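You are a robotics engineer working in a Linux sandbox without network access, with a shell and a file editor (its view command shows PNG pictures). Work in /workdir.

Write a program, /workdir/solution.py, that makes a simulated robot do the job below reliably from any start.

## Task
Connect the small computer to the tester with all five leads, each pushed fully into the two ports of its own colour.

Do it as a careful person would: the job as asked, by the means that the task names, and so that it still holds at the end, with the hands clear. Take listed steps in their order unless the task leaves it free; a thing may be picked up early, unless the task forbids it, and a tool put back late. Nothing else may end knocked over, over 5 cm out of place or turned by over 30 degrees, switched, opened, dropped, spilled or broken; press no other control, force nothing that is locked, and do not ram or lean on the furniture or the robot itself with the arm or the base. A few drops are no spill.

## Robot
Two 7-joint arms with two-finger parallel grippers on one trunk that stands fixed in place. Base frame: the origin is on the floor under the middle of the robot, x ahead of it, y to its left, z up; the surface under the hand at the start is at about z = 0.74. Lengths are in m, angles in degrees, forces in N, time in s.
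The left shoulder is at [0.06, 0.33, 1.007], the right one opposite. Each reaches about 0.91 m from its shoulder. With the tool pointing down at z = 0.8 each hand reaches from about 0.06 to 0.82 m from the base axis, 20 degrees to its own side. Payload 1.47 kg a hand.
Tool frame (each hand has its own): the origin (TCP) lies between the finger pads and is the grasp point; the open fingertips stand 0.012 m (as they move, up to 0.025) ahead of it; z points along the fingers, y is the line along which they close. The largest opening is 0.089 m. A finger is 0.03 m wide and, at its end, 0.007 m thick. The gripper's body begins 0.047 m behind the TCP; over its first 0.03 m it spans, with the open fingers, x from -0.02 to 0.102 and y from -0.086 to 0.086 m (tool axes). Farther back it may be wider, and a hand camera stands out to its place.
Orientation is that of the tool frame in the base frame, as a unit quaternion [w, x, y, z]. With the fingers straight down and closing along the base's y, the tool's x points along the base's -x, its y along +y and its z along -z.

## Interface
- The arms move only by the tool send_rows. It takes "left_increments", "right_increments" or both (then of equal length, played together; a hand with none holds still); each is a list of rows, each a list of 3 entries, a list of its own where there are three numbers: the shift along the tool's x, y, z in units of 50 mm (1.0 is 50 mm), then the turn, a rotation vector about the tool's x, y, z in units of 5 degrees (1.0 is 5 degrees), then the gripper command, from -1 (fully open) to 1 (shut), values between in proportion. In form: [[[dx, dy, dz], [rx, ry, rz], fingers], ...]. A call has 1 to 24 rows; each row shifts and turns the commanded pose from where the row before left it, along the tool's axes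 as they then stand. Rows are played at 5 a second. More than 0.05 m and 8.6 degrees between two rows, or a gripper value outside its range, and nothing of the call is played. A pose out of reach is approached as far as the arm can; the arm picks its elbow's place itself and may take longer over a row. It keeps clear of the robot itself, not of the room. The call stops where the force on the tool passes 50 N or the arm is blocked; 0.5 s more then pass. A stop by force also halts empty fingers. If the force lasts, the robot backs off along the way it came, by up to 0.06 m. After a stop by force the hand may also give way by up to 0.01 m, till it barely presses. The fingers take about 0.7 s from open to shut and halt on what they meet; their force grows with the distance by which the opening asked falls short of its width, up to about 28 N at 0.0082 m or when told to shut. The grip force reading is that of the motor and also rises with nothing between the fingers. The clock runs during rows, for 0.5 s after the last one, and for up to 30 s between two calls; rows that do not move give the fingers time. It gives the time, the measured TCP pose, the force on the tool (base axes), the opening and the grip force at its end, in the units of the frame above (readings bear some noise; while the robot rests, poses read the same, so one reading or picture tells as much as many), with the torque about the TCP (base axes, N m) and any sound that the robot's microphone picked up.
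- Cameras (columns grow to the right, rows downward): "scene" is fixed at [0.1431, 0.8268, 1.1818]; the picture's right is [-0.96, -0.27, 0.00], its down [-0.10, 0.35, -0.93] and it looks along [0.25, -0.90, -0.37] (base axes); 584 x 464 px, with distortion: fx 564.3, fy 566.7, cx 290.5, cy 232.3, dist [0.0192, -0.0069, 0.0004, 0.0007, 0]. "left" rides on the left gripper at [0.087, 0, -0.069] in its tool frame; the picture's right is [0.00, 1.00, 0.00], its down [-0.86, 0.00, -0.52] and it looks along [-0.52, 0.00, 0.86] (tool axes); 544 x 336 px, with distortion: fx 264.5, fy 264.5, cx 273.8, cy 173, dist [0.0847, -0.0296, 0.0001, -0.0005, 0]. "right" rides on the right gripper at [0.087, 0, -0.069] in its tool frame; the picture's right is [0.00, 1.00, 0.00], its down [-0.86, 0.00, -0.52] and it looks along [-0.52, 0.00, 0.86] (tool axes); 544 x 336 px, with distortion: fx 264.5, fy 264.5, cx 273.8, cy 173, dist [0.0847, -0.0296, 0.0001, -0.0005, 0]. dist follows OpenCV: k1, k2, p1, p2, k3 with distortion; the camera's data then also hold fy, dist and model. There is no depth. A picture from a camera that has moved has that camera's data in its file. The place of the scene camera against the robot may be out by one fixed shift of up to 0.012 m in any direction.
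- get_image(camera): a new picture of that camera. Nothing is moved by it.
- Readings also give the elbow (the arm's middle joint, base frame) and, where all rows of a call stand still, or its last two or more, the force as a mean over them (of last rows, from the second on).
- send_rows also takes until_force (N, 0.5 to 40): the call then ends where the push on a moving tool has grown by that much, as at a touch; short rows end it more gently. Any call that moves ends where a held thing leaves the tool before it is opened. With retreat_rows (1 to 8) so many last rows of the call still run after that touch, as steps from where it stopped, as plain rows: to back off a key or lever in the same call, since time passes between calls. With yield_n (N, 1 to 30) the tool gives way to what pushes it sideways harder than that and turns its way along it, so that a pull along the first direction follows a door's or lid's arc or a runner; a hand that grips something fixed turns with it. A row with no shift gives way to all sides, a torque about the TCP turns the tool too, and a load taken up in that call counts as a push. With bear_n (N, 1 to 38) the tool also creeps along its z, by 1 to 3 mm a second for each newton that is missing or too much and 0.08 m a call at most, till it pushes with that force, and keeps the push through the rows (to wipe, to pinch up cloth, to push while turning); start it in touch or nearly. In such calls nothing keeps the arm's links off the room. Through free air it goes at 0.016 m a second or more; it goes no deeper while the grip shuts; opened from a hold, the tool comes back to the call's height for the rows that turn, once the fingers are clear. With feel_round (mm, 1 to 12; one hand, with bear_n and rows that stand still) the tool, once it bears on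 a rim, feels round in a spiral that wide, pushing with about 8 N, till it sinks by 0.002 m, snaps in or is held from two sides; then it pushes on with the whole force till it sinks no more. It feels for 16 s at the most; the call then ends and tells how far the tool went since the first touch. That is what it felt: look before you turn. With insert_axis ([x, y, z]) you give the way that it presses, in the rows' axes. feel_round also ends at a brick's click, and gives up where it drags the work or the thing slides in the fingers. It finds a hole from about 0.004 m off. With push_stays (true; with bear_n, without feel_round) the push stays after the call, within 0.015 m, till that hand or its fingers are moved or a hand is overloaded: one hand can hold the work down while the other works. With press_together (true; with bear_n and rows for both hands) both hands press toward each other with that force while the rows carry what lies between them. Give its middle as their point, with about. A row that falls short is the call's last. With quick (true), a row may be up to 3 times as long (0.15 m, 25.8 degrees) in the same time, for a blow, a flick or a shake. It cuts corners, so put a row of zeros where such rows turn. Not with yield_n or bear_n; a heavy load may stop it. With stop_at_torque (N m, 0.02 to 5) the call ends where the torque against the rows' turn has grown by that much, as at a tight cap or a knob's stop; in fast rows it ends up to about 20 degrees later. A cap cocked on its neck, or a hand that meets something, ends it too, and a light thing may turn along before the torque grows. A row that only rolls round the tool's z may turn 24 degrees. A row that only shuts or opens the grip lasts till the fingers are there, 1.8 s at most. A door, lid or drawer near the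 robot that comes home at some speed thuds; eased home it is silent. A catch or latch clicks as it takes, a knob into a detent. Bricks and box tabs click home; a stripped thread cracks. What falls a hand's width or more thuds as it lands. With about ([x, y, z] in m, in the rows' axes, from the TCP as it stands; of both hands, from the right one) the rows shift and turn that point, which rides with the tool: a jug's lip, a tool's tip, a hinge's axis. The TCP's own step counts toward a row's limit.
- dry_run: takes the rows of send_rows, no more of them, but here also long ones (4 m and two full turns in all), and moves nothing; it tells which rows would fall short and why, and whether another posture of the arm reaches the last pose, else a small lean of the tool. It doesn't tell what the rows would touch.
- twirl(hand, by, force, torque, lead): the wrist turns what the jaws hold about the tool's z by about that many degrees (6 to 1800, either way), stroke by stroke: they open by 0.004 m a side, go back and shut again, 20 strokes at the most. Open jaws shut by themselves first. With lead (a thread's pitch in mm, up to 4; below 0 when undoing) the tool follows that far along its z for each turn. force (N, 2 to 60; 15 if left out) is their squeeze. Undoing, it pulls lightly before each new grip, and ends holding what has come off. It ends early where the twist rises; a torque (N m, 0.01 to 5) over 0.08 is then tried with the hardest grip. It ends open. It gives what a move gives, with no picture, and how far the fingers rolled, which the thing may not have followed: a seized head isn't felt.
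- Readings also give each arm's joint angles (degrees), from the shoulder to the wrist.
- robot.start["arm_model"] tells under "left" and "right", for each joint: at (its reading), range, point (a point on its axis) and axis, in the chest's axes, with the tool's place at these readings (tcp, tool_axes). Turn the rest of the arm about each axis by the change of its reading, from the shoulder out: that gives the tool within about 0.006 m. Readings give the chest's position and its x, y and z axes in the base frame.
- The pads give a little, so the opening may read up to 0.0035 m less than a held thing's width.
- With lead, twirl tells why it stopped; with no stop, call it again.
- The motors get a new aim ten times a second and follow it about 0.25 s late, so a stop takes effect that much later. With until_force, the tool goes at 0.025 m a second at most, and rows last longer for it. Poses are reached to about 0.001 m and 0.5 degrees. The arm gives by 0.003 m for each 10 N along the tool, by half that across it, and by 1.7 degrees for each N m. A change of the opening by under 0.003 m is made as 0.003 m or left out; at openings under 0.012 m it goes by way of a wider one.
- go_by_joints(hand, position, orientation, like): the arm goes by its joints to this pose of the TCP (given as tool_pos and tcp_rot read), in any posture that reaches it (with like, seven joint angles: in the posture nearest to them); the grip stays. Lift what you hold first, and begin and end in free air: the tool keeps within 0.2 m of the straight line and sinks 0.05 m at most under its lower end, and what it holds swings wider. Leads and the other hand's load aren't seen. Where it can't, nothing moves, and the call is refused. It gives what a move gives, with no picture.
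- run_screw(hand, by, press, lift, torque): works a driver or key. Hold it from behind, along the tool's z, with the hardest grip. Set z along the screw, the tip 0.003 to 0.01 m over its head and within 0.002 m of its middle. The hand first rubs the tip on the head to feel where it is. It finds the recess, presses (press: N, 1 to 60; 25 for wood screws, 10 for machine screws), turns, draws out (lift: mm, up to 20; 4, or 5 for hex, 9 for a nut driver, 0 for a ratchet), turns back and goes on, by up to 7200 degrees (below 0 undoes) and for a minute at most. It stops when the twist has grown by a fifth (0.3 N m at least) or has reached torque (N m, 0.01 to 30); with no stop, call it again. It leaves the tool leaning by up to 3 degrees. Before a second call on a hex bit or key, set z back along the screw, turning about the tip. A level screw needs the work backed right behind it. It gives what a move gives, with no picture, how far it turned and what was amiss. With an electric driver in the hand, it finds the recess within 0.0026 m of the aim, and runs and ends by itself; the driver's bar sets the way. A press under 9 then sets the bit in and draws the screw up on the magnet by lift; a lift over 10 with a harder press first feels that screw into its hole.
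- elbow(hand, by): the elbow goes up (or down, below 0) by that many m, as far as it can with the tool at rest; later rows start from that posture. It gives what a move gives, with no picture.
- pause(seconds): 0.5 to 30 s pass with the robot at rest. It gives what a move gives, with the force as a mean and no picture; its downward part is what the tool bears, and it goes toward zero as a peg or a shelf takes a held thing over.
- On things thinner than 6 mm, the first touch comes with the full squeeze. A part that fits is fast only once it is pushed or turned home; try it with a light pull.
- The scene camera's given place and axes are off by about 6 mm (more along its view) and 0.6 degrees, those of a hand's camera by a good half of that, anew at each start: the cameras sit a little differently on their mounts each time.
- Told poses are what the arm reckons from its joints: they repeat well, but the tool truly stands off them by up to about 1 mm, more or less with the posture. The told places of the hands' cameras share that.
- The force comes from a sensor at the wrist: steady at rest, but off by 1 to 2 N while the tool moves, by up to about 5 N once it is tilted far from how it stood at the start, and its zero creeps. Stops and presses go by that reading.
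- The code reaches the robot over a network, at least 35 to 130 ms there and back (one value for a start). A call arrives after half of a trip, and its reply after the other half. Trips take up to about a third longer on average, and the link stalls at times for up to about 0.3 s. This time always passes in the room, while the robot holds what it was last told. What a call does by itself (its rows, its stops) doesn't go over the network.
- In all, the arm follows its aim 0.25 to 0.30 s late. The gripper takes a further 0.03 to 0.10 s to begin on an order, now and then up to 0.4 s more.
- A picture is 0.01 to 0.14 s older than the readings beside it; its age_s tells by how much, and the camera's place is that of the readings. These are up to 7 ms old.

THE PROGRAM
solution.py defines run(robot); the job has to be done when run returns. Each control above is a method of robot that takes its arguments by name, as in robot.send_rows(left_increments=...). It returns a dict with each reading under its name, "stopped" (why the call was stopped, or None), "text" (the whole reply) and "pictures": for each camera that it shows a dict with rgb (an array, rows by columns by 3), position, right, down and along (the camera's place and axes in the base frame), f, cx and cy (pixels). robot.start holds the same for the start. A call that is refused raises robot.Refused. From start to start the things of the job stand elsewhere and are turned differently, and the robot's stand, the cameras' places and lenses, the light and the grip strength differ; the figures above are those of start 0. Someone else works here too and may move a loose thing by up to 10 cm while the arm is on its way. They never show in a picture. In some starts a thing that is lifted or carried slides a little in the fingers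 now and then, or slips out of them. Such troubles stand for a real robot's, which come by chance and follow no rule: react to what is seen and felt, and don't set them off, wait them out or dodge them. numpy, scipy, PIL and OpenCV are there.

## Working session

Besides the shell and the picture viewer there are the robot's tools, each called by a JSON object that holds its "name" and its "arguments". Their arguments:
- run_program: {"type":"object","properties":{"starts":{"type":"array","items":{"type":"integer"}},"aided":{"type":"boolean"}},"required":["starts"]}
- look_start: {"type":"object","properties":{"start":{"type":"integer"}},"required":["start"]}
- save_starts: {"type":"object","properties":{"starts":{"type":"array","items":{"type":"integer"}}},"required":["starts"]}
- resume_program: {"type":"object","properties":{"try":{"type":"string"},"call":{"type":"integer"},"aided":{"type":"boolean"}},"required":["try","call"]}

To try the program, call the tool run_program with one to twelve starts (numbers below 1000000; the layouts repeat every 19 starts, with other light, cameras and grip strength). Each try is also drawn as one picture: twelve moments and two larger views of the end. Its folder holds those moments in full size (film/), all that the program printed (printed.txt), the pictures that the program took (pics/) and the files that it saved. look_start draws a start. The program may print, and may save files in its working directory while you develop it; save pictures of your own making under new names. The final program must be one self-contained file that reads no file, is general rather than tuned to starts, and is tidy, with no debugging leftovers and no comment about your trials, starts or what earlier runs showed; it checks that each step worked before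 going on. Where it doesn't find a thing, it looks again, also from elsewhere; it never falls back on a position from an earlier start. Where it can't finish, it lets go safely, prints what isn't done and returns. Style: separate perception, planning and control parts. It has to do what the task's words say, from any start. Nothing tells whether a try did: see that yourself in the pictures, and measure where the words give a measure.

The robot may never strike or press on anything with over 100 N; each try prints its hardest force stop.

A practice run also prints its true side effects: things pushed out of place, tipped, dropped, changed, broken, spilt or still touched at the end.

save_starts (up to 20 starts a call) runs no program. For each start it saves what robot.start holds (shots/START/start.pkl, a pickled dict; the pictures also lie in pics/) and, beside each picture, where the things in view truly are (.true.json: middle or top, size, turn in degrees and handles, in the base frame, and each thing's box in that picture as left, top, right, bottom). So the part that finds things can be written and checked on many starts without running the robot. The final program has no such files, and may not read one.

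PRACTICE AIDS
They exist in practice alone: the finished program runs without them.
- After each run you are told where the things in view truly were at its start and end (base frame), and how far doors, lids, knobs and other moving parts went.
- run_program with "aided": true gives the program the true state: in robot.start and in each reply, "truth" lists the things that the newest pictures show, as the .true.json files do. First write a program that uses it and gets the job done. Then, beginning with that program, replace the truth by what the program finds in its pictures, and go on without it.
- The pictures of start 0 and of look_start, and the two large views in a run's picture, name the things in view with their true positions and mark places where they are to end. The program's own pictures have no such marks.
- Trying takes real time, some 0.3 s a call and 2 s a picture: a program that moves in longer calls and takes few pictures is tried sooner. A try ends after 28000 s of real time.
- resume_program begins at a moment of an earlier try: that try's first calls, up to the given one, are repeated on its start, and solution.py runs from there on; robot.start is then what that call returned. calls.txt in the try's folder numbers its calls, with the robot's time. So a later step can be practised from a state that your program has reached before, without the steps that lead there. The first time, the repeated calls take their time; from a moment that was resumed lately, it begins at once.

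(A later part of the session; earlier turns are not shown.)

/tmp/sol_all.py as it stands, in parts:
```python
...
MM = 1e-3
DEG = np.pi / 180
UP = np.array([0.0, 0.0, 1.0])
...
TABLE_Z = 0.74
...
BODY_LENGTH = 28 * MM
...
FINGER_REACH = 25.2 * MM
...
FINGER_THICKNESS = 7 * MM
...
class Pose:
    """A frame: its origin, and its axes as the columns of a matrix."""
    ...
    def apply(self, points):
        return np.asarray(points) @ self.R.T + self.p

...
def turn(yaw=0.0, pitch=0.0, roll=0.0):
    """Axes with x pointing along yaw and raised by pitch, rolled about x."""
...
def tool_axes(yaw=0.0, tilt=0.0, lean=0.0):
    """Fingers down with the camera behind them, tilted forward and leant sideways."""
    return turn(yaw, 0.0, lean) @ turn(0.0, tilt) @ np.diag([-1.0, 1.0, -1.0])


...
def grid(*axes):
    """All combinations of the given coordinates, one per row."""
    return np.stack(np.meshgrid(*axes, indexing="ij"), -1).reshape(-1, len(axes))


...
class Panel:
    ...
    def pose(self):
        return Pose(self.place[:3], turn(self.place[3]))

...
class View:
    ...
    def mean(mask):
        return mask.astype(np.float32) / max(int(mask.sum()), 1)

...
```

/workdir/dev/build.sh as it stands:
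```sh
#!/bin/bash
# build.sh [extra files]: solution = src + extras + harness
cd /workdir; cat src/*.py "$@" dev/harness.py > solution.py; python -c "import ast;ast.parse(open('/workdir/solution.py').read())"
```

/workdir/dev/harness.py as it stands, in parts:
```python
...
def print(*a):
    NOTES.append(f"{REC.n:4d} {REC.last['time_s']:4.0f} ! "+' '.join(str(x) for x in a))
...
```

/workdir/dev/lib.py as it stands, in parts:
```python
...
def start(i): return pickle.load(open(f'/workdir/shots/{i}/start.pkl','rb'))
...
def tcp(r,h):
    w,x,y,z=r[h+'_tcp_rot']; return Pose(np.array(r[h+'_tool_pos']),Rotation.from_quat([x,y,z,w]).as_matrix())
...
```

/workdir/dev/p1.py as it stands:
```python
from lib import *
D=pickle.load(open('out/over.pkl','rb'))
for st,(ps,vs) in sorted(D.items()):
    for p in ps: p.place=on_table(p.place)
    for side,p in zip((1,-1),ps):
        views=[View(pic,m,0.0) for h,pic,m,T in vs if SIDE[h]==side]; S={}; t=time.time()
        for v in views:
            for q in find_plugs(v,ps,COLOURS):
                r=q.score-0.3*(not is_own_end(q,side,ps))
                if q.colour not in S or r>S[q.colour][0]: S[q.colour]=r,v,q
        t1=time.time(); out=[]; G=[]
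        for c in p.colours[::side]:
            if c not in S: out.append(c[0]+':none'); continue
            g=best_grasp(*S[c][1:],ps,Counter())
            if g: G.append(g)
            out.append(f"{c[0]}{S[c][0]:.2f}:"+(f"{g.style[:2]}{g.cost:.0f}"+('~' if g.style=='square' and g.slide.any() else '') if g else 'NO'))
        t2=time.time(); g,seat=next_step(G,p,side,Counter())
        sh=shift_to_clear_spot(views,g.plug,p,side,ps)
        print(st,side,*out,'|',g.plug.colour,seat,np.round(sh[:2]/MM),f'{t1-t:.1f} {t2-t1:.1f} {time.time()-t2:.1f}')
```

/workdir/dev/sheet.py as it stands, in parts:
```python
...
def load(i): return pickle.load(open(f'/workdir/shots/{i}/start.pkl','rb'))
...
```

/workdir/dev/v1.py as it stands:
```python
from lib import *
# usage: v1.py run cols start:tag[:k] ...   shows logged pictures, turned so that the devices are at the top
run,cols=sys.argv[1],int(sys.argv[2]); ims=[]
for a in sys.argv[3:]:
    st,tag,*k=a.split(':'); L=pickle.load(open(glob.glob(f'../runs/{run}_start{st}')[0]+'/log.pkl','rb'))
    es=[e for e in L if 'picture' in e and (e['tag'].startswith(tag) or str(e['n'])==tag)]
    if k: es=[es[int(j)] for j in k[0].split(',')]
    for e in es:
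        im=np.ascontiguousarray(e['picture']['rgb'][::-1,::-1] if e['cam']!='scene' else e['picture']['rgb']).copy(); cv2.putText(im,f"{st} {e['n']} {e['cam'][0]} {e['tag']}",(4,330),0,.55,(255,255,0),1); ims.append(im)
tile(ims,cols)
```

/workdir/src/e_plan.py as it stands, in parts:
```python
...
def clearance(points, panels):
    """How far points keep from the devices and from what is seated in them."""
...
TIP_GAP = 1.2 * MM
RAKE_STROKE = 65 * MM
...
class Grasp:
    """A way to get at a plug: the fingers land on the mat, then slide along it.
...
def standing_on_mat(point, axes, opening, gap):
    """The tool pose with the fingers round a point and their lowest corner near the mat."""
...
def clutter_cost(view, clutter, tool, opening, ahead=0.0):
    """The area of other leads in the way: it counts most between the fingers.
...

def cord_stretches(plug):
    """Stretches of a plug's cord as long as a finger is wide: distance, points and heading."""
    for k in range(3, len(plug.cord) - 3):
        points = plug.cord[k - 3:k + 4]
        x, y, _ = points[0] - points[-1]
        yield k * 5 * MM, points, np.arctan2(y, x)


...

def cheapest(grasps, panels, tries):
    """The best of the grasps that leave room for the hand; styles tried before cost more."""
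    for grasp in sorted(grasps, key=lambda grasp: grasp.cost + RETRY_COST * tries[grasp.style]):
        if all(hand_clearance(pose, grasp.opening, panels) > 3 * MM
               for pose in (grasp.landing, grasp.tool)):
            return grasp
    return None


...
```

View /workdir/dev/out/m.png

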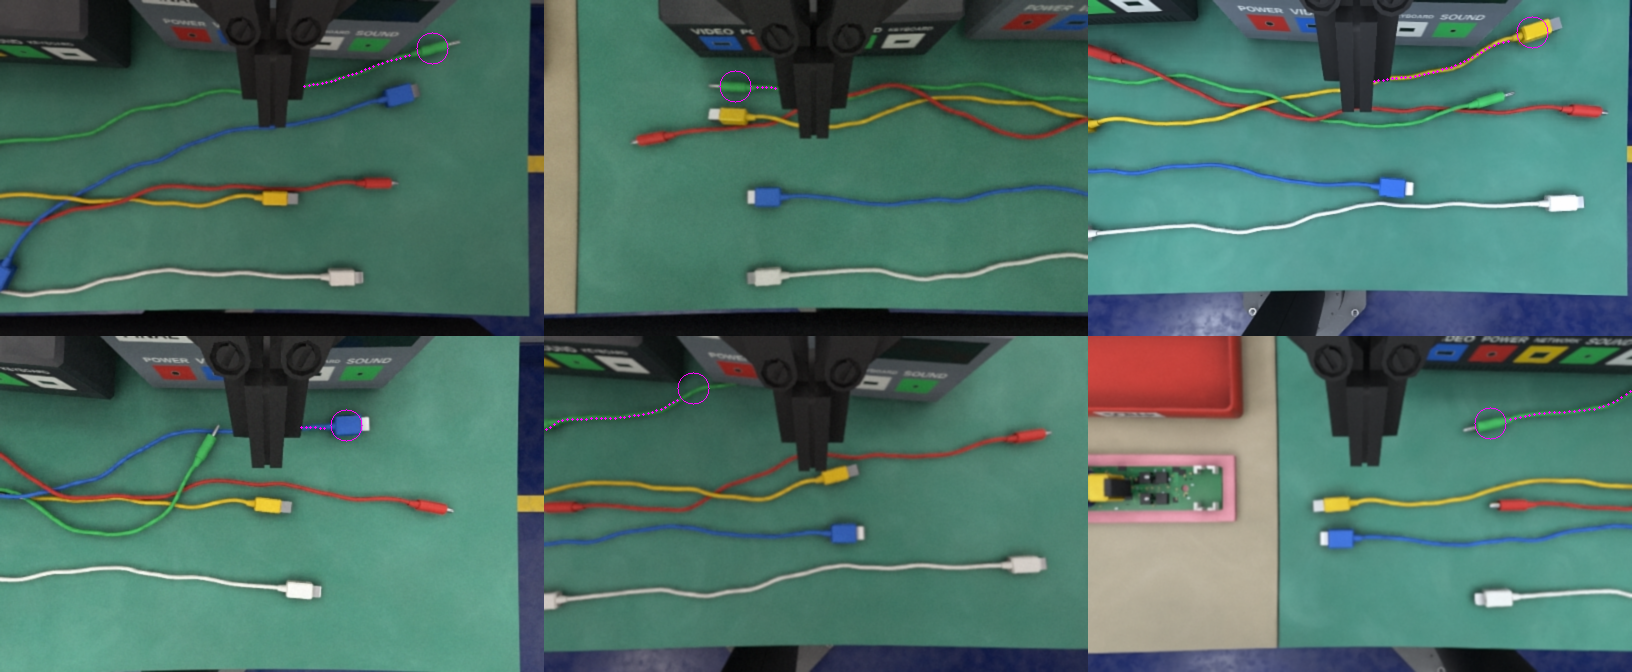

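```bash
cd /workdir && python - <<'E'
s=open('src/e_plan.py').read()
a=s.index("def cord_stretches"); b=s.index("def cheapest")
s=s[:a]+'''def stretches(plug):
    """Parts of a lead as long as a finger is wide, from the plug on.

    Each is given as a cost, points on its axis, its heading, width and height.
    """
    kind = plug.kind
    for cost, middle in ((0, -BODY_LENGTH / 2), (6, -2 * MM)):
        points = plug.pose.apply(grid(middle + np.array([0.015, 0.0, -0.015]), [0.0], [0.0]))
        yield cost, points, plug.pose.heading, kind.width, kind.height
    for k in range(3, len(plug.cord) - 3):
        points = plug.cord[k - 3:k + 4]
        x, y, _ = points[0] - points[-1]
        yield 3 * k, points, np.arctan2(y, x), kind.cord, kind.cord


def pinches(view, clutter, plug):
    """Upright fingers round the body or the cord, with the hand either way round."""
    for cost, points, heading, width, height in stretches(plug):
        opening, gap = width + 9 * MM, TIP_GAP if height > 6 * MM else -1.5 * MM
        for flip in (0, 1):
            tool = standing_on_mat(points.mean(axis=0), tool_axes(heading + flip * np.pi), opening, gap)
            yield Grasp(plug, "pinch", tool, opening,
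                        40 + cost + 20 * flip + clutter_cost(view, clutter, tool, opening))


def rakes(view, clutter, plug, panels):
    """Shut fingers, leaning away from a wall, set down between it and the lead."""
    for cost, points, heading, width, height in list(stretches(plug))[:9]:
        for skew, lean, spare, flip in grid([0, -12, 12], [25, 33, 41], [2, 0.5], [0, 1]):
            yaw = heading + skew * DEG + flip * np.pi
            across = turn(yaw)[:, 1]
            sign = max((1, -1), key=lambda s: clearance(points + s * 0.02 * across, panels))
            out, middle = sign * across, points.mean(axis=0)
            gap = width / 2 + 0.8 * height * np.tan(lean * DEG) + spare * MM
            edge = middle + (((points - middle) @ out).min() - gap) * out
            axes = tool_axes(yaw, 0.0, -sign * lean * DEG)
            low_edge = axes @ [0.0, sign * FINGER_THICKNESS, FINGER_REACH]
            landing = Pose(edge * [1, 1, 0] + UP * (TABLE_Z + 0.5 * MM) - low_edge, axes)
            awkward = 0.4 * (lean + abs(skew)) - 3 * spare + 20 * flip
            yield Grasp(plug, "rake", landing, 0.0,
                        65 + 0.5 * cost + awkward + 0.5 * clutter_cost(view, clutter, landing, 0.0),
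                        RAKE_STROKE * out)


'''+s[b:]
open('src/e_plan.py','w').write(s)
E
dev/build.sh; cd dev; python p1.py | grep -E "NO|ra|pi" | cut -c1-120
```

```text
0 1 w0.99:sq0 g1.10:ra69 y1.12:sq0 r1.08:sq0 b1.11:sq0 | red False [44. 84.] 1.5 0.2 0.0
0 -1 r1.02:sq0 b1.14:sq0 y1.09:sq0 w1.07:sq0 g0.58:ra78 | green False [-244. -118.] 1.2 0.3 0.0
1 -1 r1.09:sq0 b1.08:ra72 y1.12:sq78 w1.03:sq0 g1.11:ra72 | blue False [-50.  -3.] 1.6 0.3 0.0
2 1 w0.97:sq0 g1.11:ra72 y1.05:ra74 r1.04:sq0 b1.12:sq0 | blue False [-1. 75.] 1.6 0.3 0.0
2 -1 r1.03:pi67 b1.12:sq0 y1.10:sq0 w1.02:sq0 g1.07:pi46 | red False [-48. -10.] 1.6 0.2 0.0
3 1 w1.00:sq0 g1.10:sq0 y1.07:pi52 r1.05:sq0 b1.11:sq0 | yellow False [-35. -23.] 1.6 0.2 0.0
4 1 w1.00:sq0 g1.09:ra72 y1.09:sq0 r1.08:ra74 b1.11:sq0 | green False [-49.   3.] 1.6 0.3 0.0
4 -1 r1.03:sq0 b1.12:sq33 y1.07:pi66 w1.06:sq0 g1.06:ra69 | yellow False [-27. -33.] 1.8 0.4 0.0
5 1 w1.03:pi61 g1.04:sq0 y1.13:sq0 r1.02:pi67 b1.12:sq0 | white False [34. 21.] 1.8 0.2 0.0
5 -1 r1.05:sq0 b1.09:sq0 y1.11:sq79 w1.08:sq0 g1.12:ra69 | green False [-56. -60.] 1.4 0.2 0.0
6 1 w1.04:sq0 g1.06:pi60 y1.10:sq0 r1.07:sq0 b1.09:sq0 | red False [-28.  67.] 1.4 0.3 0.0
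6 -1 r1.03:sq0 b1.10:sq0 y1.11:sq0 w0.99:sq0 g1.06:ra80 | green False [-102. -123.] 1.3 0.3 0.0
7 1 w1.06:sq0 g1.11:sq0 y1.08:sq0 r1.10:pi52 b1.12:sq0 | red False [ -1. 170.] 1.8 0.2 0.0
7 -1 r1.04:sq0 b1.10:ra72 y1.13:sq0 w0.99:sq0 g1.11:sq19 | yellow False [-47. -38.] 1.6 0.2 0.0
8 1 w1.01:sq0 g1.11:ra69 y1.12:sq0 r1.09:sq0 b1.11:sq0 | green False [-28.  55.] 1.6 0.2 0.0
8 -1 r0.97:pi58 b1.11:sq0 y1.11:sq0 w0.99:sq0 g1.10:ra69 | red False [-58. -43.] 1.5 0.2 0.0
9 -1 r1.08:sq0 b1.11:sq0 y1.11:sq0 w0.99:sq0 g1.11:ra72 | green False [-112.  -28.] 1.4 0.2 0.0
10 -1 r1.08:pi58 b1.10:sq0 y1.06:sq0 w1.01:sq0 g1.05:ra69 | red False [-43.  30.] 1.9 0.4 0.0
11 -1 r1.08:sq0 b1.12:sq0 y1.09:sq0 w1.02:sq0 g1.14:ra72 | green False [-45. -89.] 1.4 0.3 0.0
12 1 w1.03:sq0 g1.10:pi73 y1.06:pi46 r1.07:sq0 b1.12:sq0 | green False [-40. -28.] 1.5 0.4 0.0
12 -1 r1.06:sq36 b1.11:sq0 y1.08:sq6 w0.97:sq0 g1.07:pi46 | yellow False [-19. -71.] 1.7 0.3 0.0
13 -1 r1.07:sq0 b1.13:sq114~ y1.03:pi60 w1.03:sq0 g1.08:sq0 | yellow False [-50. -18.] 1.7 0.2 0.0
```

{"name": "run_program", "arguments": {"starts": [1,4,7,9,11,13], "aided": true}}

```text
start 1: the program ran to its end; ended at 671 s after 439 calls; force stops 0; side effects: none; picture: runs/012_start1/film.png
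truly, at the start (base frame, m): white keyboard lead middle [0.233, -0.022, 0.742]; white keyboard plug middle [0.228, 0.237, 0.745], turned 1.0 degrees; white keyboard plug middle [0.239, -0.281, 0.745], turned -179.0 degrees; blue video lead middle [0.37, -0.106, 0.743]; blue video plug middle [0.238, 0.091, 0.747], turned 62.0 degrees; blue video plug middle [0.441, -0.342, 0.745], turned -165.0 degrees; red power lead middle [0.323, -0.062, 0.743]; red power plug middle [0.306, 0.196, 0.746], turned -1.0 degrees; red power plug middle [0.343, -0.32, 0.746], turned -179.0 degrees; yellow network lead middle [0.322, 0.04, 0.744]; yellow network plug middle [0.33, 0.289, 0.747], turned -1.0 degrees; yellow network plug middle [0.325, -0.209, 0.747], turned 179.0 degrees; green sound lead middle [0.432, -0.124, 0.742]; green sound plug middle [0.375, 0.132, 0.745], turned 13.0 degrees; green sound plug middle [0.491, -0.379, 0.747], turned -168.0 degrees; tester middle [0.574, -0.21, 0.8], turned -93.0 degrees
truly, at the end (base frame, m): white keyboard lead middle [0.343, -0.111, 0.758]; white keyboard plug middle [0.458, -0.004, 0.78], turned -92.0 degrees; white keyboard plug middle [0.473, -0.248, 0.78], turned -93.0 degrees; blue video lead middle [0.371, -0.004, 0.758]; blue video plug middle [0.462, 0.167, 0.78], turned -89.0 degrees; blue video plug middle [0.477, -0.163, 0.78], turned -93.0 degrees; red power lead middle [0.347, -0.003, 0.756]; red power plug middle [0.462, 0.125, 0.78], turned -91.0 degrees; red power plug middle [0.48, -0.12, 0.78], turned -93.0 degrees; yellow network lead middle [0.369, -0.04, 0.757]; yellow network plug middle [0.463, 0.082, 0.78], turned -92.0 degrees; yellow network plug middle [0.477, -0.205, 0.78], turned -93.0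 degrees; green sound lead middle [0.407, -0.14, 0.747]; green sound plug middle [0.462, 0.039, 0.78], turned -92.0 degrees; green sound plug middle [0.491, -0.379, 0.747], turned -169.0 degrees; new board middle [0.375, 0.485, 0.759], turned -90.0 degrees
8 setbacks;  439  671 ! END 671.2 [[], ['green']]

start 4: the program ran to its end; ended at 575 s after 376 calls; force stops 0; side effects: none; picture: runs/012_start4/film.png
truly, at the start (base frame, m): white keyboard lead middle [0.382, -0.153, 0.742]; white keyboard plug middle [0.365, 0.106, 0.745], turned 4.0 degrees; white keyboard plug middle [0.399, -0.412, 0.745], turned -176.0 degrees; blue video lead middle [0.431, 0.012, 0.742]; blue video plug middle [0.448, 0.258, 0.745], turned -4.0 degrees; blue video plug middle [0.413, -0.235, 0.745], turned 176.0 degrees; red power lead middle [0.504, -0.176, 0.744]; red power plug middle [0.554, 0.076, 0.746], turned -18.0 degrees; red power plug middle [0.495, -0.434, 0.746], turned 174.0 degrees; yellow network lead middle [0.516, -0.142, 0.743]; yellow network plug middle [0.476, 0.104, 0.747], turned 12.0 degrees; yellow network plug middle [0.579, -0.383, 0.747], turned -163.0 degrees; green sound lead middle [0.51, -0.084, 0.744]; green sound plug middle [0.54, 0.175, 0.745], turned -4.0 degrees; green sound plug middle [0.51, -0.34, 0.746], turned -164.0 degrees; tester middle [0.658, -0.2, 0.8], turned -92.0 degrees
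truly, at the end (base frame, m): white keyboard lead middle [0.443, -0.112, 0.758]; white keyboard plug middle [0.577, 0.011, 0.78], turned -86.0 degrees; white keyboard plug middle [0.557, -0.239, 0.78], turned -93.0 degrees; blue video lead middle [0.466, 0.016, 0.759]; blue video plug middle [0.566, 0.183, 0.78], turned -86.0 degrees; blue video plug middle [0.56, -0.153, 0.78], turned -93.0 degrees; red power lead middle [0.482, -0.001, 0.756]; red power plug middle [0.569, 0.14, 0.78], turned -87.0 degrees; red power plug middle [0.562, -0.111, 0.78], turned -91.0 degrees; yellow network lead middle [0.515, -0.102, 0.749]; yellow network plug middle [0.573, 0.097, 0.78], turned -85.0 degrees; yellow network plug middle [0.566, -0.343, 0.747], turned -163.0 degrees; green sound lead middle [0.474, -0.103, 0.754]; green sound plug middle [0.577, 0.054, 0.78], turned -87.0 degrees; green sound plug middle [0.558, -0.282, 0.78], turned -92.0 degrees; tester middle [0.658, -0.2, 0.8], turned -92.0 degrees
4 setbacks;  376  575 ! END 575.4 [[], ['yellow']]

start 7: the program ran to its end; ended at 806 s after 474 calls; force stops 0; side effects: none; picture: runs/012_start7/film.png
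truly, at the start (base frame, m): white keyboard lead middle [0.354, 0.006, 0.742]; white keyboard plug middle [0.372, 0.264, 0.745], turned -4.0 degrees; white keyboard plug middle [0.335, -0.253, 0.745], turned 176.0 degrees; blue video lead middle [0.476, -0.064, 0.744]; blue video plug middle [0.479, 0.168, 0.745], turned -24.0 degrees; blue video plug middle [0.512, -0.304, 0.745], turned -177.0 degrees; red power lead middle [0.446, -0.135, 0.744]; red power plug middle [0.506, 0.106, 0.746], turned -31.0 degrees; red power plug middle [0.424, -0.391, 0.746], turned 169.0 degrees; yellow network lead middle [0.436, 0.029, 0.743]; yellow network plug middle [0.454, 0.278, 0.747], turned 0.0 degrees; yellow network plug middle [0.426, -0.221, 0.747], turned 174.0 degrees; green sound lead middle [0.425, 0.057, 0.744]; green sound plug middle [0.41, 0.306, 0.745], turned 5.0 degrees; green sound plug middle [0.494, -0.152, 0.746], turned -120.0 degrees; small computer middle [0.634, 0.065, 0.779], turned -94.0 degrees
truly, at the end (base frame, m): white keyboard lead middle [0.414, -0.118, 0.758]; white keyboard plug middle [0.529, -0.014, 0.78], turned -94.0 degrees; white keyboard plug middle [0.541, -0.257, 0.78], turned -90.0 degrees; blue video lead middle [0.423, -0.008, 0.751]; blue video plug middle [0.54, 0.157, 0.78], turned -94.0 degrees; blue video plug middle [0.489, -0.186, 0.746], turned -100.0 degrees; red power lead middle [0.442, 0.002, 0.758]; red power plug middle [0.538, 0.115, 0.78], turned -94.0 degrees; red power plug middle [0.541, -0.129, 0.78], turned -89.0 degrees; yellow network lead middle [0.438, -0.055, 0.757]; yellow network plug middle [0.537, 0.071, 0.78], turned -93.0 degrees; yellow network plug middle [0.543, -0.214, 0.78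], turned -90.0 degrees; green sound lead middle [0.442, -0.118, 0.756]; green sound plug middle [0.534, 0.028, 0.78], turned -94.0 degrees; green sound plug middle [0.543, -0.301, 0.78], turned -150.0 degrees; new board middle [0.425, 0.485, 0.759], turned -90.0 degrees
7 setbacks;  474  806 ! END 806.1 [[], ['blue']]

start 9: the program ran to its end; ended at 691 s after 431 calls; force stops 0; side effects: none; picture: runs/012_start9/film.png
truly, at the start (base frame, m): white keyboard lead middle [0.308, -0.061, 0.742]; white keyboard plug middle [0.326, 0.198, 0.745], turned -4.0 degrees; white keyboard plug middle [0.289, -0.32, 0.745], turned 176.0 degrees; blue video lead middle [0.338, -0.164, 0.742]; blue video plug middle [0.354, 0.083, 0.745], turned -4.0 degrees; blue video plug middle [0.323, -0.411, 0.745], turned 176.0 degrees; red power lead middle [0.41, -0.05, 0.742]; red power plug middle [0.424, 0.21, 0.746], turned -3.0 degrees; red power plug middle [0.399, -0.31, 0.746], turned 177.0 degrees; yellow network lead middle [0.435, -0.169, 0.743]; yellow network plug middle [0.421, 0.08, 0.747], turned 3.0 degrees; yellow network plug middle [0.445, -0.418, 0.747], turned -177.0 degrees; green sound lead middle [0.491, -0.109, 0.742]; green sound plug middle [0.469, 0.152, 0.745], turned 5.0 degrees; green sound plug middle [0.515, -0.37, 0.745], turned -175.0 degrees; small computer middle [0.64, 0.025, 0.779], turned -90.0 degrees
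truly, at the end (base frame, m): white keyboard lead middle [0.417, -0.168, 0.758]; white keyboard plug middle [0.541, -0.061, 0.78], turned -90.0 degrees; white keyboard plug middle [0.538, -0.305, 0.78], turned -88.0 degrees; blue video lead middle [0.44, -0.053, 0.76]; blue video plug middle [0.541, 0.111, 0.78], turned -90.0 degrees; blue video plug middle [0.534, -0.219, 0.78], turned -88.0 degrees; red power lead middle [0.426, -0.054, 0.755]; red power plug middle [0.541, 0.068, 0.78], turned -90.0 degrees; red power plug middle [0.533, -0.176, 0.78], turned -88.0 degrees; yellow network lead middle [0.435, -0.133, 0.757]; yellow network plug middle [0.543, 0.025, 0.78], turned -90.0 degrees; yellow network plug middle [0.538, -0.261, 0.78], turned -88.0 degrees; green sound lead middle [0.482, -0.121, 0.749]; green sound plug middle [0.543, -0.018, 0.78], turned -91.0 degrees; green sound plug middle [0.51, -0.363, 0.745], turned -177.0 degrees; tester middle [0.636, -0.258, 0.8], turned -88.0 degrees
8 setbacks;  431  691 ! END 690.7 [[], ['green']]

start 11: the program ran to its end; ended at 556 s after 371 calls; force stops 0; side effects: none; picture: runs/012_start11/film.png
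truly, at the start (base frame, m): white keyboard lead middle [0.269, -0.126, 0.742]; white keyboard plug middle [0.241, 0.131, 0.745], turned 14.0 degrees; blue video lead middle [0.321, -0.126, 0.742]; blue video plug middle [0.328, 0.12, 0.745], turned 1.0 degrees; blue video plug middle [0.317, -0.374, 0.745], turned 178.0 degrees; red power lead middle [0.328, 0.041, 0.744]; red power plug middle [0.25, 0.284, 0.746], turned 13.0 degrees; red power plug middle [0.365, -0.21, 0.746], turned 178.0 degrees; yellow network lead middle [0.403, -0.008, 0.743]; yellow network plug middle [0.402, 0.242, 0.747], turned 0.0 degrees; yellow network plug middle [0.405, -0.257, 0.747], turned -180.0 degrees; green sound lead middle [0.445, -0.01, 0.742]; green sound plug middle [0.447, 0.252, 0.745], turned 0.0 degrees; green sound plug middle [0.445, -0.272, 0.745], turned 180.0 degrees; tester middle [0.573, -0.219, 0.8], turned -88.0 degrees; small computer middle [0.566, 0.07, 0.779], turned -88.0 degrees
truly, at the end (base frame, m): white keyboard lead middle [0.348, -0.136, 0.758]; white keyboard plug middle [0.47, -0.019, 0.78], turned -88.0 degrees; white keyboard plug middle [0.475, -0.265, 0.78], turned -88.0 degrees; blue video lead middle [0.374, -0.022, 0.756]; blue video plug middle [0.463, 0.152, 0.78], turned -87.0 degrees; blue video plug middle [0.472, -0.179, 0.78], turned -89.0 degrees; red power lead middle [0.346, -0.005, 0.757]; red power plug middle [0.465, 0.11, 0.78], turned -88.0 degrees; red power plug middle [0.471, -0.136, 0.78], turned -88.0 degrees; yellow network lead middle [0.392, -0.043, 0.756]; yellow network plug middle [0.469, 0.067, 0.78], turned -88.0 degrees; yellow network plug middle [0.475, -0.222, 0.78], turned -88.0 degrees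; green sound lead middle [0.41, -0.052, 0.754]; green sound plug middle [0.471, 0.024, 0.78], turned -88.0 degrees; green sound plug middle [0.42, -0.266, 0.745], turned 69.0 degrees; new board middle [0.375, 0.485, 0.759], turned -90.0 degrees
3 setbacks;  371  556 ! END 555.6 [[], ['green']]

start 13: the program ran to its end; ended at 941 s after 595 calls; force stops 0; side effects: none; picture: runs/012_start13/film.png
truly, at the start (base frame, m): white keyboard lead middle [0.304, 0.095, 0.742]; white keyboard plug middle [0.285, 0.354, 0.745], turned 4.0 degrees; white keyboard plug middle [0.324, -0.164, 0.745], turned -176.0 degrees; blue video lead middle [0.396, 0.066, 0.743]; blue video plug middle [0.409, 0.313, 0.745], turned -4.0 degrees; blue video plug middle [0.397, -0.182, 0.747], turned -177.0 degrees; red power lead middle [0.381, -0.022, 0.743]; red power plug middle [0.383, 0.231, 0.746], turned -13.0 degrees; red power plug middle [0.387, -0.278, 0.746], turned -180.0 degrees; yellow network lead middle [0.506, -0.115, 0.743]; yellow network plug middle [0.475, 0.133, 0.747], turned 5.0 degrees; yellow network plug middle [0.551, -0.36, 0.747], turned -168.0 degrees; green sound lead middle [0.447, -0.031, 0.742]; green sound plug middle [0.457, 0.231, 0.745], turned -2.0 degrees; green sound plug middle [0.439, -0.293, 0.745], turned 178.0 degrees; small computer middle [0.637, 0.123, 0.779], turned -90.0 degrees
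truly, at the end (base frame, m): white keyboard lead middle [0.407, -0.057, 0.761]; white keyboard plug middle [0.537, 0.04, 0.78], turned -93.0 degrees; white keyboard plug middle [0.517, -0.204, 0.78], turned -93.0 degrees; blue video lead middle [0.433, 0.053, 0.761]; blue video plug middle [0.542, 0.212, 0.78], turned -91.0 degrees; blue video plug middle [0.521, -0.118, 0.78], turned -93.0 degrees; red power lead middle [0.416, 0.028, 0.755]; red power plug middle [0.541, 0.168, 0.78], turned -91.0 degrees; red power plug middle [0.524, -0.076, 0.78], turned -93.0 degrees; yellow network lead middle [0.496, -0.115, 0.745]; yellow network plug middle [0.456, 0.13, 0.75], turned 26.0 degrees; yellow network plug middle [0.476, -0.348, 0.748], turned 170.0 degrees; green sound lead middle [0.442, -0.058, 0.759]; green sound plug middle [0.541, 0.083, 0.78], turned -91.0 degrees; green sound plug middle [0.517, -0.247, 0.78], turned -93.0 degrees; new board middle [0.425, 0.535, 0.759], turned -90.0 degrees
15 setbacks;  595  941 ! END 941.1 [['yellow'], ['yellow']]
```

```bash
cd /workdir/runs && cat > ../dev/n.sh <<'E'
#!/bin/bash
# n.sh RUN start...: notes without routine lines
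r=$1; shift
for s in "$@"; do echo "== $s"; grep -vE " survey | aside | home |SEAT .* cost [0-9] slide 0" /workdir/runs/${r}_start$s/notes.txt | sed -e 's/  */ /g' | cut -c1-${W:-130}; done
E
chmod +x ../dev/n.sh; ../dev/n.sh 012 1 4 11; grep -h " home " 012_*/notes.txt | awk '{$1=$2=$3=$4="";print}' | tr -d '[]' | awk '{n++;for(i=1;i<=6;i++){s[i]+=$i;q[i]+=$i*$i}}END{print n;for(i=1;i<=6;i++)print s[i]/n,sqrt(q[i]/n-(s[i]/n)^2)}'
```

```text
== 1
 175 264 l G -2 0.57
 208 315 r MOVE yellow square cost 31 slide 60 at [ 325. -194.] -95
 222 337 r MOVE green rake cost 75 slide 65 at [ 489. -373.] -76
 225 343 r short 5.9
 225 343 ! something is in the way at the green plug
 232 353 r MOVE green rake cost 75 slide 65 at [ 489. -372.] -76
 235 359 r short 7.8
 235 359 ! something is in the way at the green plug
 242 369 r MOVE green rake cost 75 slide 65 at [ 490. -371.] -75
 245 376 r short 6.4
 245 376 ! something is in the way at the green plug
 285 435 r SEAT blue square cost 54 slide 24 at [ 410. -242.] -67
 354 535 r G 13 0.73
 380 576 r MOVE green rake cost 75 slide 65 at [ 490. -372.] -76
 383 582 r short 5.1
 383 582 ! something is in the way at the green plug
 390 592 r MOVE green rake cost 75 slide 65 at [ 489. -372.] -76
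 393 598 r short 6.6
 393 598 ! something is in the way at the green plug
 400 608 r MOVE green rake cost 75 slide 65 at [ 490. -371.] -76
 403 615 r short 6.9
 403 615 ! something is in the way at the green plug
 410 624 r MOVE green rake cost 75 slide 65 at [ 490. -372.] -75
 413 631 r short 5.4
 413 631 ! something is in the way at the green plug
 420 640 r MOVE green rake cost 75 slide 65 at [ 490. -372.] -75
 423 647 r short 7.2
 423 647 ! something is in the way at the green plug
 439 671 ! END 671.2 [[], ['green']]
== 4
 20 38 l MOVE green rake cost 72 slide 65 at [540. 167.] 87
 23 45 l short 4.1
 24 47 ! the left arm fell short (stopped in row 8 (left hand): the force on the tool changed by as much as was asked; the command
 29 54 l MOVE green rake cost 69 slide 65 at [525. 168.] 86
 32 60 l short 2.6
 33 62 ! the left arm fell short (stopped in row 9 (left hand): the force on the tool changed by as much as was asked; the command
 38 69 l MOVE red rake cost 72 slide 65 at [548. 69.] 64
 41 76 l short 6.5
 41 76 ! something is in the way at the red plug
 46 83 l MOVE red pinch cost 108 slide 0 at [548. 68.] 65
 49 89 l short 4.8
 50 90 l pinch w 3.5
 125 210 l SEAT yellow square cost 20 slide 18 at [475. 96.] 94
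 224 350 r SEAT red square cost 65 slide 60 at [ 490. -239.] -81
 227 354 r short 3.0
 258 401 r MOVE yellow rake cost 78 slide 65 at [ 566. -343.] -68
 261 408 r short 13.9
 261 408 ! something is in the way at the yellow plug
 270 420 r SEAT blue square cost 40 slide 0 at [ 414. -221.] -94
 273 425 r short 2.5
 342 530 r panel unseen
 376 575 ! END 575.4 [[], ['yellow']]
== 11
 20 33 l MOVE blue square cost 22 slide 24 at [329. 115.] 91
 198 304 r MOVE green rake cost 69 slide 65 at [ 435. -256.] -91
 201 310 r short 4.9
 202 312 ! the right arm fell short (stopped in row 8 (right hand): the force on the tool changed by as much as was asked; the com
 207 318 r MOVE green rake cost 69 slide 65 at [ 423. -258.] -107
 210 324 r short 5.6
 210 324 ! something is in the way at the green plug
 215 331 r MOVE green rake cost 69 slide 65 at [ 423. -258.] -108
 218 337 r short 5.3
 218 337 ! something is in the way at the green plug
 325 487 r G 13 0.80
 371 556 ! END 555.6 [[], ['green']]
53
-0.15283 0.990827
0.0830189 0.437288
0.422642 0.378498
-11.4528 1.31129
0.113208 0.768738
0.0754717 0.86546
```

```bash
cd /workdir/dev && cat > k1.py <<'E'
from lib import *
# k1.py RUN start n0 n1 : print calls
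run,st,a,b=sys.argv[1],sys.argv[2],int(sys.argv[3]),int(sys.argv[4])
for n,name,k,r in pickle.load(open(f'../runs/{run}_start{st}/calls.pkl','rb')):
    if a<=n<=b:
        h='left' if 'left_increments' in k or k.get('hand')=='left' else 'right'; T=tcp(r,h)
        print(n,h[0],name[:4],len(k.get(h+'_increments',[])),{x:y for x,y in k.items() if x in('until_force','bear_n')},f"t{r['time_s']:.0f}",np.round(T.p/MM,1),f'yaw{T.heading/DEG:.0f} z',np.round(T.R[:,2],2),'F',np.round(r[h+'_force'],1),'T',np.round(r[h+'_torque'],2),f"w{r[h+'_width']/MM:.1f}",(r['stopped'] or '')[:int(sys.argv[5]) if len(sys.argv)>5 else 18])
E
python k1.py 012 11 199 218; python k1.py 012 1 223 226 400; python k1.py 012 4 21 24;  python k1.py 012 4 47 52
```

```text
199 r send 9 {} t307 [ 412.7 -256.4  828.9] yaw-91 z [ 0.43 -0.01 -0.9 ] F [0.  0.1 0.1] T [-0.03  0.01  0.  ] w0.0 
200 r send 3 {} t308 [ 434.3 -256.7  784. ] yaw-91 z [ 0.43 -0.01 -0.9 ] F [0.1 0.4 0.3] T [-0.06  0.01 -0.04] w0.0 
201 r send 8 {'until_force': 4} t310 [ 441.1 -256.8  771. ] yaw-91 z [ 0.43 -0.01 -0.9 ] F [-0.1  0.9  1.2] T [-0.07  0.01 -0.05] w0.0 stopped in row 6 (
202 r send 14 {'until_force': 8} t312 [ 413.3 -256.3  774.5] yaw-91 z [ 0.44 -0.01 -0.9 ] F [0.4 0.1 2. ] T [-0.03 -0.03 -0.04] w0.0 stopped in row 8 (
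203 r send 3 {} t313 [ 400.5 -255.8  801.1] yaw-91 z [ 0.44 -0.01 -0.9 ] F [0.  0.2 0.1] T [-0.03 -0.02 -0.02] w0.0 
204 r send 9 {} t316 [ 354.4 -292.3  939.6] yaw-90 z [-0.    0.38 -0.93] F [-0.2  0.4  0. ] T [-0.04 -0.03 -0.01] w0.0 
206 r send 6 {} t318 [ 362.3 -513.4  940.7] yaw-90 z [-0.    0.38 -0.93] F [0.  0.6 0.3] T [-0.09 -0.02  0.  ] w0.0 
208 r send 10 {} t322 [ 400.3 -251.2  828.1] yaw-107 z [ 0.41 -0.13 -0.9 ] F [0.1 0.3 0.2] T [-0.05  0.01 -0.03] w0.0 
209 r send 3 {} t323 [ 421.5 -258.2  782.7] yaw-107 z [ 0.41 -0.13 -0.9 ] F [-0.1  0.2  0.2] T [-0.03 -0.02  0.  ] w0.0 
210 r send 8 {'until_force': 4} t324 [ 427.1 -260.4  771.1] yaw-107 z [ 0.41 -0.13 -0.9 ] F [-0.1  0.3  0.6] T [-0.04  0.   -0.02] w0.0 stopped in row 5 (
211 r send 3 {} t326 [ 414.1 -256.1  797.8] yaw-107 z [ 0.41 -0.13 -0.9 ] F [-0.1  0.3  0.1] T [-0.04 -0.01 -0.02] w0.0 
212 r send 11 {} t328 [ 356.2 -292.8  940.2] yaw-90 z [-0.    0.37 -0.93] F [0.  0.3 0.2] T [-0.05 -0.01  0.  ] w0.0 
214 r send 7 {} t331 [ 361.2 -512.7  939.2] yaw-90 z [-0.01  0.37 -0.93] F [0.1 0.3 0.3] T [-0.06  0.    0.01] w0.0 
216 r send 10 {} t334 [ 401.2 -251.   829.7] yaw-108 z [ 0.41 -0.13 -0.91] F [-0.1  0.4  0.4] T [-0.05  0.   -0.03] w0.0 
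217 r send 3 {} t336 [ 422.2 -258.3  784.6] yaw-108 z [ 0.4  -0.13 -0.91] F [-0.1  0.3  0.1] T [-0.05 -0.02 -0.03] w0.0 
218 r send 8 {'until_force': 4} t337 [ 428.2 -260.3  771.1] yaw-108 z [ 0.4  -0.13 -0.91] F [0.4 0.  1.3] T [-0.06  0.03 -0.02] w0.0 stopped in row 7 (
223 r send 11 {} t340 [ 459.7 -391.6  824.8] yaw-76 z [ 0.53  0.13 -0.84] F [-0.6 -0.2 -0.1] T [ 0.01 -0.09  0.02] w0.0 
224 r send 3 {} t341 [ 486.4 -385.   783.1] yaw-76 z [ 0.53  0.13 -0.84] F [-0.9 -0.3 -0.1] T [ 0.04 -0.13  0.01] w0.0 
225 r send 7 {'until_force': 4} t343 [ 494.3 -383.   771.5] yaw-76 z [ 0.53  0.13 -0.84] F [-0.8 -0.6  0.9] T [ 0.   -0.1   0.01] w0.0 stopped in row 5 (right hand): the force on the tool changed by as much as was asked; the commanded pose now lies on the row's line, as far along as the tool got
226 r send 3 {} t344 [ 477.9 -387.   796.1] yaw-76 z [ 0.53  0.13 -0.84] F [-0.7 -0.1 -0.3] T [ 0.02 -0.11  0.  ] w0.0 
21 l send 10 {} t42 [507.6 168.2 824.8] yaw87 z [ 0.54 -0.03 -0.84] F [-0.8 -0.3  0.2] T [ 0.   -0.09  0.03] w0.0 
22 l send 3 {} t43 [534.5 166.9 783. ] yaw87 z [ 0.54 -0.03 -0.84] F [-0.8 -0.2  0.3] T [-0.01 -0.09  0.03] w0.0 
23 l send 7 {'until_force': 4} t45 [544.6 166.6 771.2] yaw87 z [ 0.54 -0.03 -0.84] F [-0.7  0.7  2.2] T [-0.02 -0.09  0.  ] w0.0 stopped in row 6 (
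24 l send 14 {'until_force': 8} t47 [513.8 169.  773.8] yaw87 z [ 0.55 -0.03 -0.83] F [-0.7 -0.7  0.2] T [ 0.05 -0.08  0.06] w0.0 stopped in row 8 (
47 l send 12 {} t86 [526.4  20.3 833.6] yaw61 z [-0.  0. -1.] F [0.2 0.2 0.2] T [-0.04  0.02 -0.01] w14.0 
48 l send 3 {} t88 [527.   21.1 783.2] yaw61 z [-0.  0. -1.] F [-0.3  0.2  0. ] T [-0.03 -0.05 -0.01] w14.0 
49 l send 8 {'until_force': 4} t89 [526.4  20.6 769.5] yaw61 z [-0.  0. -1.] F [0.  0.3 1.1] T [-0.03  0.02 -0.01] w14.0 stopped in row 6 (
50 l send 1 {} t90 [526.4  20.5 769.5] yaw61 z [-0.  0. -1.] F [-0.1  0.2  0.3] T [-0.07 -0.02 -0.01] w3.5 
51 l send 19 {'until_force': 7} t99 [467.3 192.5 788.7] yaw60 z [-0.  0. -1.] F [-0.2  0.1 -0.3] T [-0.06 -0.02  0.  ] w3.5 
52 l send 6 {'until_force': 4} t101 [467.2 192.2 768.6] yaw60 z [-0.  0. -1.] F [-0.1  0.1  0.3] T [-0.03 -0.04  0.  ] w3.5 
```

```bash
cd /workdir/dev && python - <<'E'
import pickle
for st in (11,1,4):
    L=pickle.load(open(f'../runs/012_start{st}/log.pkl','rb')); print([e['panels'] for e in L if e['tag']=='state'][0])
E
python v1.py 012 3 11:195 11:204 11:212 4:17 4:26 4:35
```

```text
[(array([0.47657398, 0.0664022 , 0.78      , 0.03950651]), ('white', 'green', 'yellow', 'red', 'blue'), 0.08), (array([ 0.482811  , -0.22074942,  0.78      ,  0.0316181 ]), ('green', 'white', 'yellow', 'blue', 'red'), 0.122)]
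[(array([ 0.46941259,  0.08142979,  0.78      , -0.02468705]), ('white', 'green', 'yellow', 'red', 'blue'), 0.08), (array([ 0.4851355 , -0.20685489,  0.78      , -0.05311435]), ('green', 'white', 'yellow', 'blue', 'red'), 0.122)]
[(array([0.58111233, 0.09824501, 0.78      , 0.06244124]), ('white', 'green', 'yellow', 'red', 'blue'), 0.08), (array([ 0.56791413, -0.19729195,  0.78      , -0.03471311]), ('green', 'white', 'yellow', 'blue', 'red'), 0.122)]Traceback (most recent call last):
  File "/workdir/dev/v1.py", line 10, in <module>
    tile(ims,cols)
    ~~~~^^^^^^^^^^
  File "/workdir/dev/lib.py", line 14, in tile
    h=max(i.shape[0] for i in ims); w=max(i.shape[1] for i in ims); rows=(len(ims)+cols-1)//cols
ValueError: max() iterable argument is empty
```

View /workdir/dev/out/m.png

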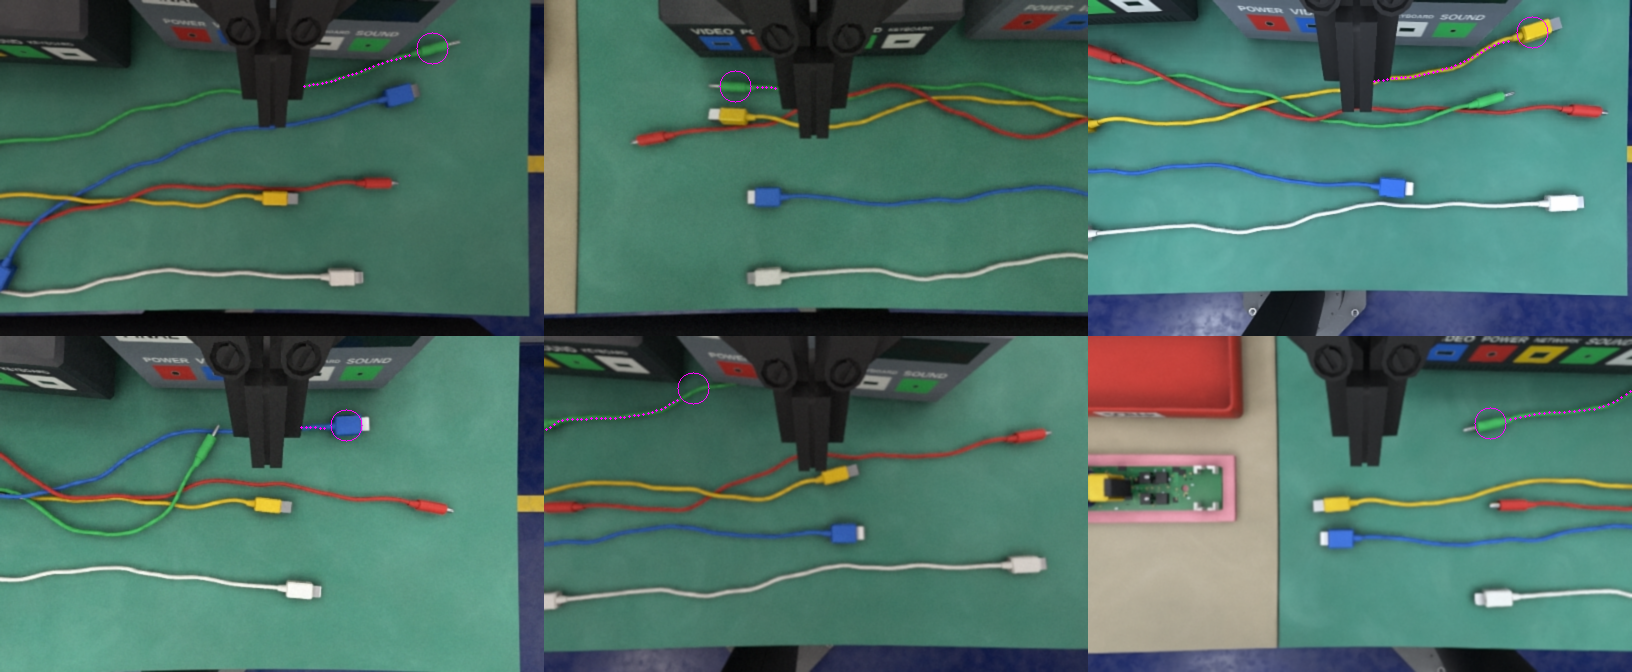

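```bash
cd /workdir/dev && ./n.sh 012 7 13 | cut -c1-110; grep -h "survey" ../runs/012_start4/notes.txt | tail -4; grep -h "survey" ../runs/012_start11/notes.txt | tail -4
```

```text
== 7
 20 38 l MOVE red pinch cost 52 slide 0 at [502. 101.] 59
 24 46 l pinch w 2.7
 157 275 l SEAT blue square cost 20 slide 18 at [475. 165.] 65
 163 282 l G -1 0.56
 189 322 r MOVE yellow square cost 38 slide 60 at [ 425. -202.] -93
 192 326 r short 7.6
 192 326 ! something is in the way at the yellow plug
 197 332 r MOVE blue rake cost 72 slide 65 at [ 509. -245.] -75
 200 339 r short 7.3
 200 339 ! something is in the way at the blue plug
 205 346 r MOVE blue pinch cost 105 slide 0 at [ 509. -245.] -76
 209 355 r pinch w 3.0
 225 383 r MOVE green square cost 0 slide 0 at [ 482. -185.] -60
 244 417 r MOVE blue pinch cost 70 slide 0 at [ 435. -232.] -62
 247 423 r short 4.2
 248 424 r pinch w 2.7
 256 438 r MOVE yellow pinch cost 49 slide 0 at [ 420. -205.] -91
 260 446 r pinch w 3.0
 300 511 r SEAT blue square cost 33 slide 60 at [ 382. -235.] -67
 303 515 r short 9.7
 303 515 ! something is in the way at the blue plug
 310 525 r SEAT blue square cost 33 slide 60 at [ 382. -235.] -67
 313 529 r short 9.6
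 313 529 ! something is in the way at the blue plug
 320 538 r SEAT blue square cost 32 slide 60 at [ 382. -235.] -67
 323 542 r short 9.7
 323 542 ! something is in the way at the blue plug
 330 552 r SEAT blue square cost 31 slide 60 at [ 382. -235.] -67
 333 556 r short 2.8
 346 580 r rim [-7.75 0.77 -0.08] [-13.8 -0.72 0.9 ]
 350 600 r rim [-2.95 -0.42 0.72] [-13.39 -8.12 1.2 ]
 354 621 r rim [-2.2 -2.3 1.4] [-14. 9. 2.]
 355 624 ! the right arm fell short (out of reach)
 362 636 r MOVE blue rake cost 69 slide 65 at [ 480. -179.] -2
 365 644 r short 5.0
 365 644 ! something is in the way at the blue plug
 406 705 r G 11 0.82
 474 806 ! END 806.1 [[], ['blue']]
== 13
 92 152 l SEAT yellow square cost 21 slide 24 at [476. 124.] 95
 99 163 ! the left arm fell short (stopped in row 9 (left hand): the force on the tool changed by as much as w
 110 180 l MOVE yellow pinch cost 43 slide 0 at [475. 121.] 91
 113 186 l short 2.9
 114 187 l pinch w 14.4
 115 190 ! the left arm fell short (stopped in row 4 (left hand): the force on the tool changed by as much as 
 124 201 l SEAT yellow square cost 21 slide 24 at [472. 125.] 97
 131 212 ! the left arm fell short (stopped in row 7 (left hand): the force on the tool changed by as much as 
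 142 229 l MOVE yellow rake cost 69 slide 65 at [472. 125.] 98
 145 234 l short 8.2
 145 234 ! something is in the way at the yellow plug
 154 246 l MOVE yellow pinch cost 40 slide 0 at [472. 124.] 99
 157 252 l short 2.6
 158 253 l pinch w 14.4
 159 256 ! the left arm fell short (stopped in row 4 (left hand): the force on the tool changed by as much as 
 172 273 l SEAT yellow square cost 21 slide 24 at [466. 124.] 101
 179 284 ! the left arm fell short (stopped in row 8 (left hand): the force on the tool changed by as much as 
 190 302 l MOVE yellow rake cost 69 slide 65 at [463. 121.] 100
 193 308 l short 7.4
 193 308 ! something is in the way at the yellow plug
 202 321 l MOVE yellow pinch cost 46 slide 0 at [463. 120.] 95
 206 328 l pinch w 14.8
 207 330 ! the left arm fell short (stopped in row 5 (left hand): the force on the tool changed by as much as 
 277 428 l stuck [-0.7 1.2 -0.7] [-22. 1. 2.]
 295 460 l panel moved [ 1.71 1.83 0. -0.67]
 323 498 r MOVE yellow pinch cost 60 slide 0 at [ 551. -352.] -77
 328 510 r pinch w 14.4
 329 512 ! the right arm fell short (stopped in row 5 (right hand): the force on the tool changed by as much a
 341 532 r MOVE blue pinch cost 45 slide 0 at [ 395. -165.] -86
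 345 539 r pinch w 21.6
 357 558 r MOVE yellow rake cost 80 slide 65 at [ 545. -354.] -83
 360 565 r short 12.3
 360 565 ! something is in the way at the yellow plug
 371 581 r MOVE yellow pinch cost 60 slide 0 at [ 545. -353.] -83
 376 593 r pinch w 14.4
 377 595 ! the right arm fell short (stopped in row 4 (right hand): the force on the tool changed by as much a
 456 713 r MOVE yellow rake cost 80 slide 65 at [ 543. -353.] -87
 459 719 r short 11.6
 459 719 ! something is in the way at the yellow plug
 466 729 r MOVE yellow pinch cost 60 slide 0 at [ 543. -353.] -87
 471 740 r pinch w 14.4
 472 742 ! the right arm fell short (stopped in row 4 (right hand): the force on the tool changed by as much a
 480 756 r MOVE yellow rake cost 81 slide 65 at [ 542. -353.] -92
 483 763 r short 2.1
 484 766 ! the right arm fell short (stopped in row 13 (right hand): the force on the tool changed by as much 
 491 777 r MOVE yellow pinch cost 60 slide 0 at [ 518. -354.] -104
 496 789 r pinch w 14.4
 497 791 ! the right arm fell short (stopped in row 4 (right hand): the force on the tool changed by as much a
 505 804 r MOVE yellow rake cost 81 slide 65 at [ 519. -354.] -108
 508 811 r short 2.8
 521 830 r G 11 0.79
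 595 941 ! END 941.1 [['yellow'], ['yellow']]
 258  401 r survey 2 [('b', 1.12, 'sq', 37), ('y', 0.92, 'ra', 78), ('w', 1.06, 'sq', 0), ('g', 1.06, 'sq', 0)]
 268  417 r survey 2 [('b', 1.12, 'sq', 43), ('y', 0.9, None, None), ('w', 1.06, 'sq', 0), ('g', 1.05, 'sq', 0)]
 301  464 r survey 2 [('y', 0.92, None, None), ('w', 1.08, 'sq', 0), ('g', 1.06, 'sq', 0)]
 331  511 r survey 2 [('g', 1.03, 'sq', 0)]
 288  436 r survey 2 [('y', 1.11, 'sq', 0), ('w', 1.02, 'sq', 0), ('g', 1.1, 'ra', 69)]
 318  479 r survey 2 [('w', 0.98, 'sq', 0), ('g', 1.11, 'ra', 69)]
 352  528 r survey 2 [('g', 0.97, None, None)]
 356  533 r survey 2 [('g', 1.02, None, None)]
```

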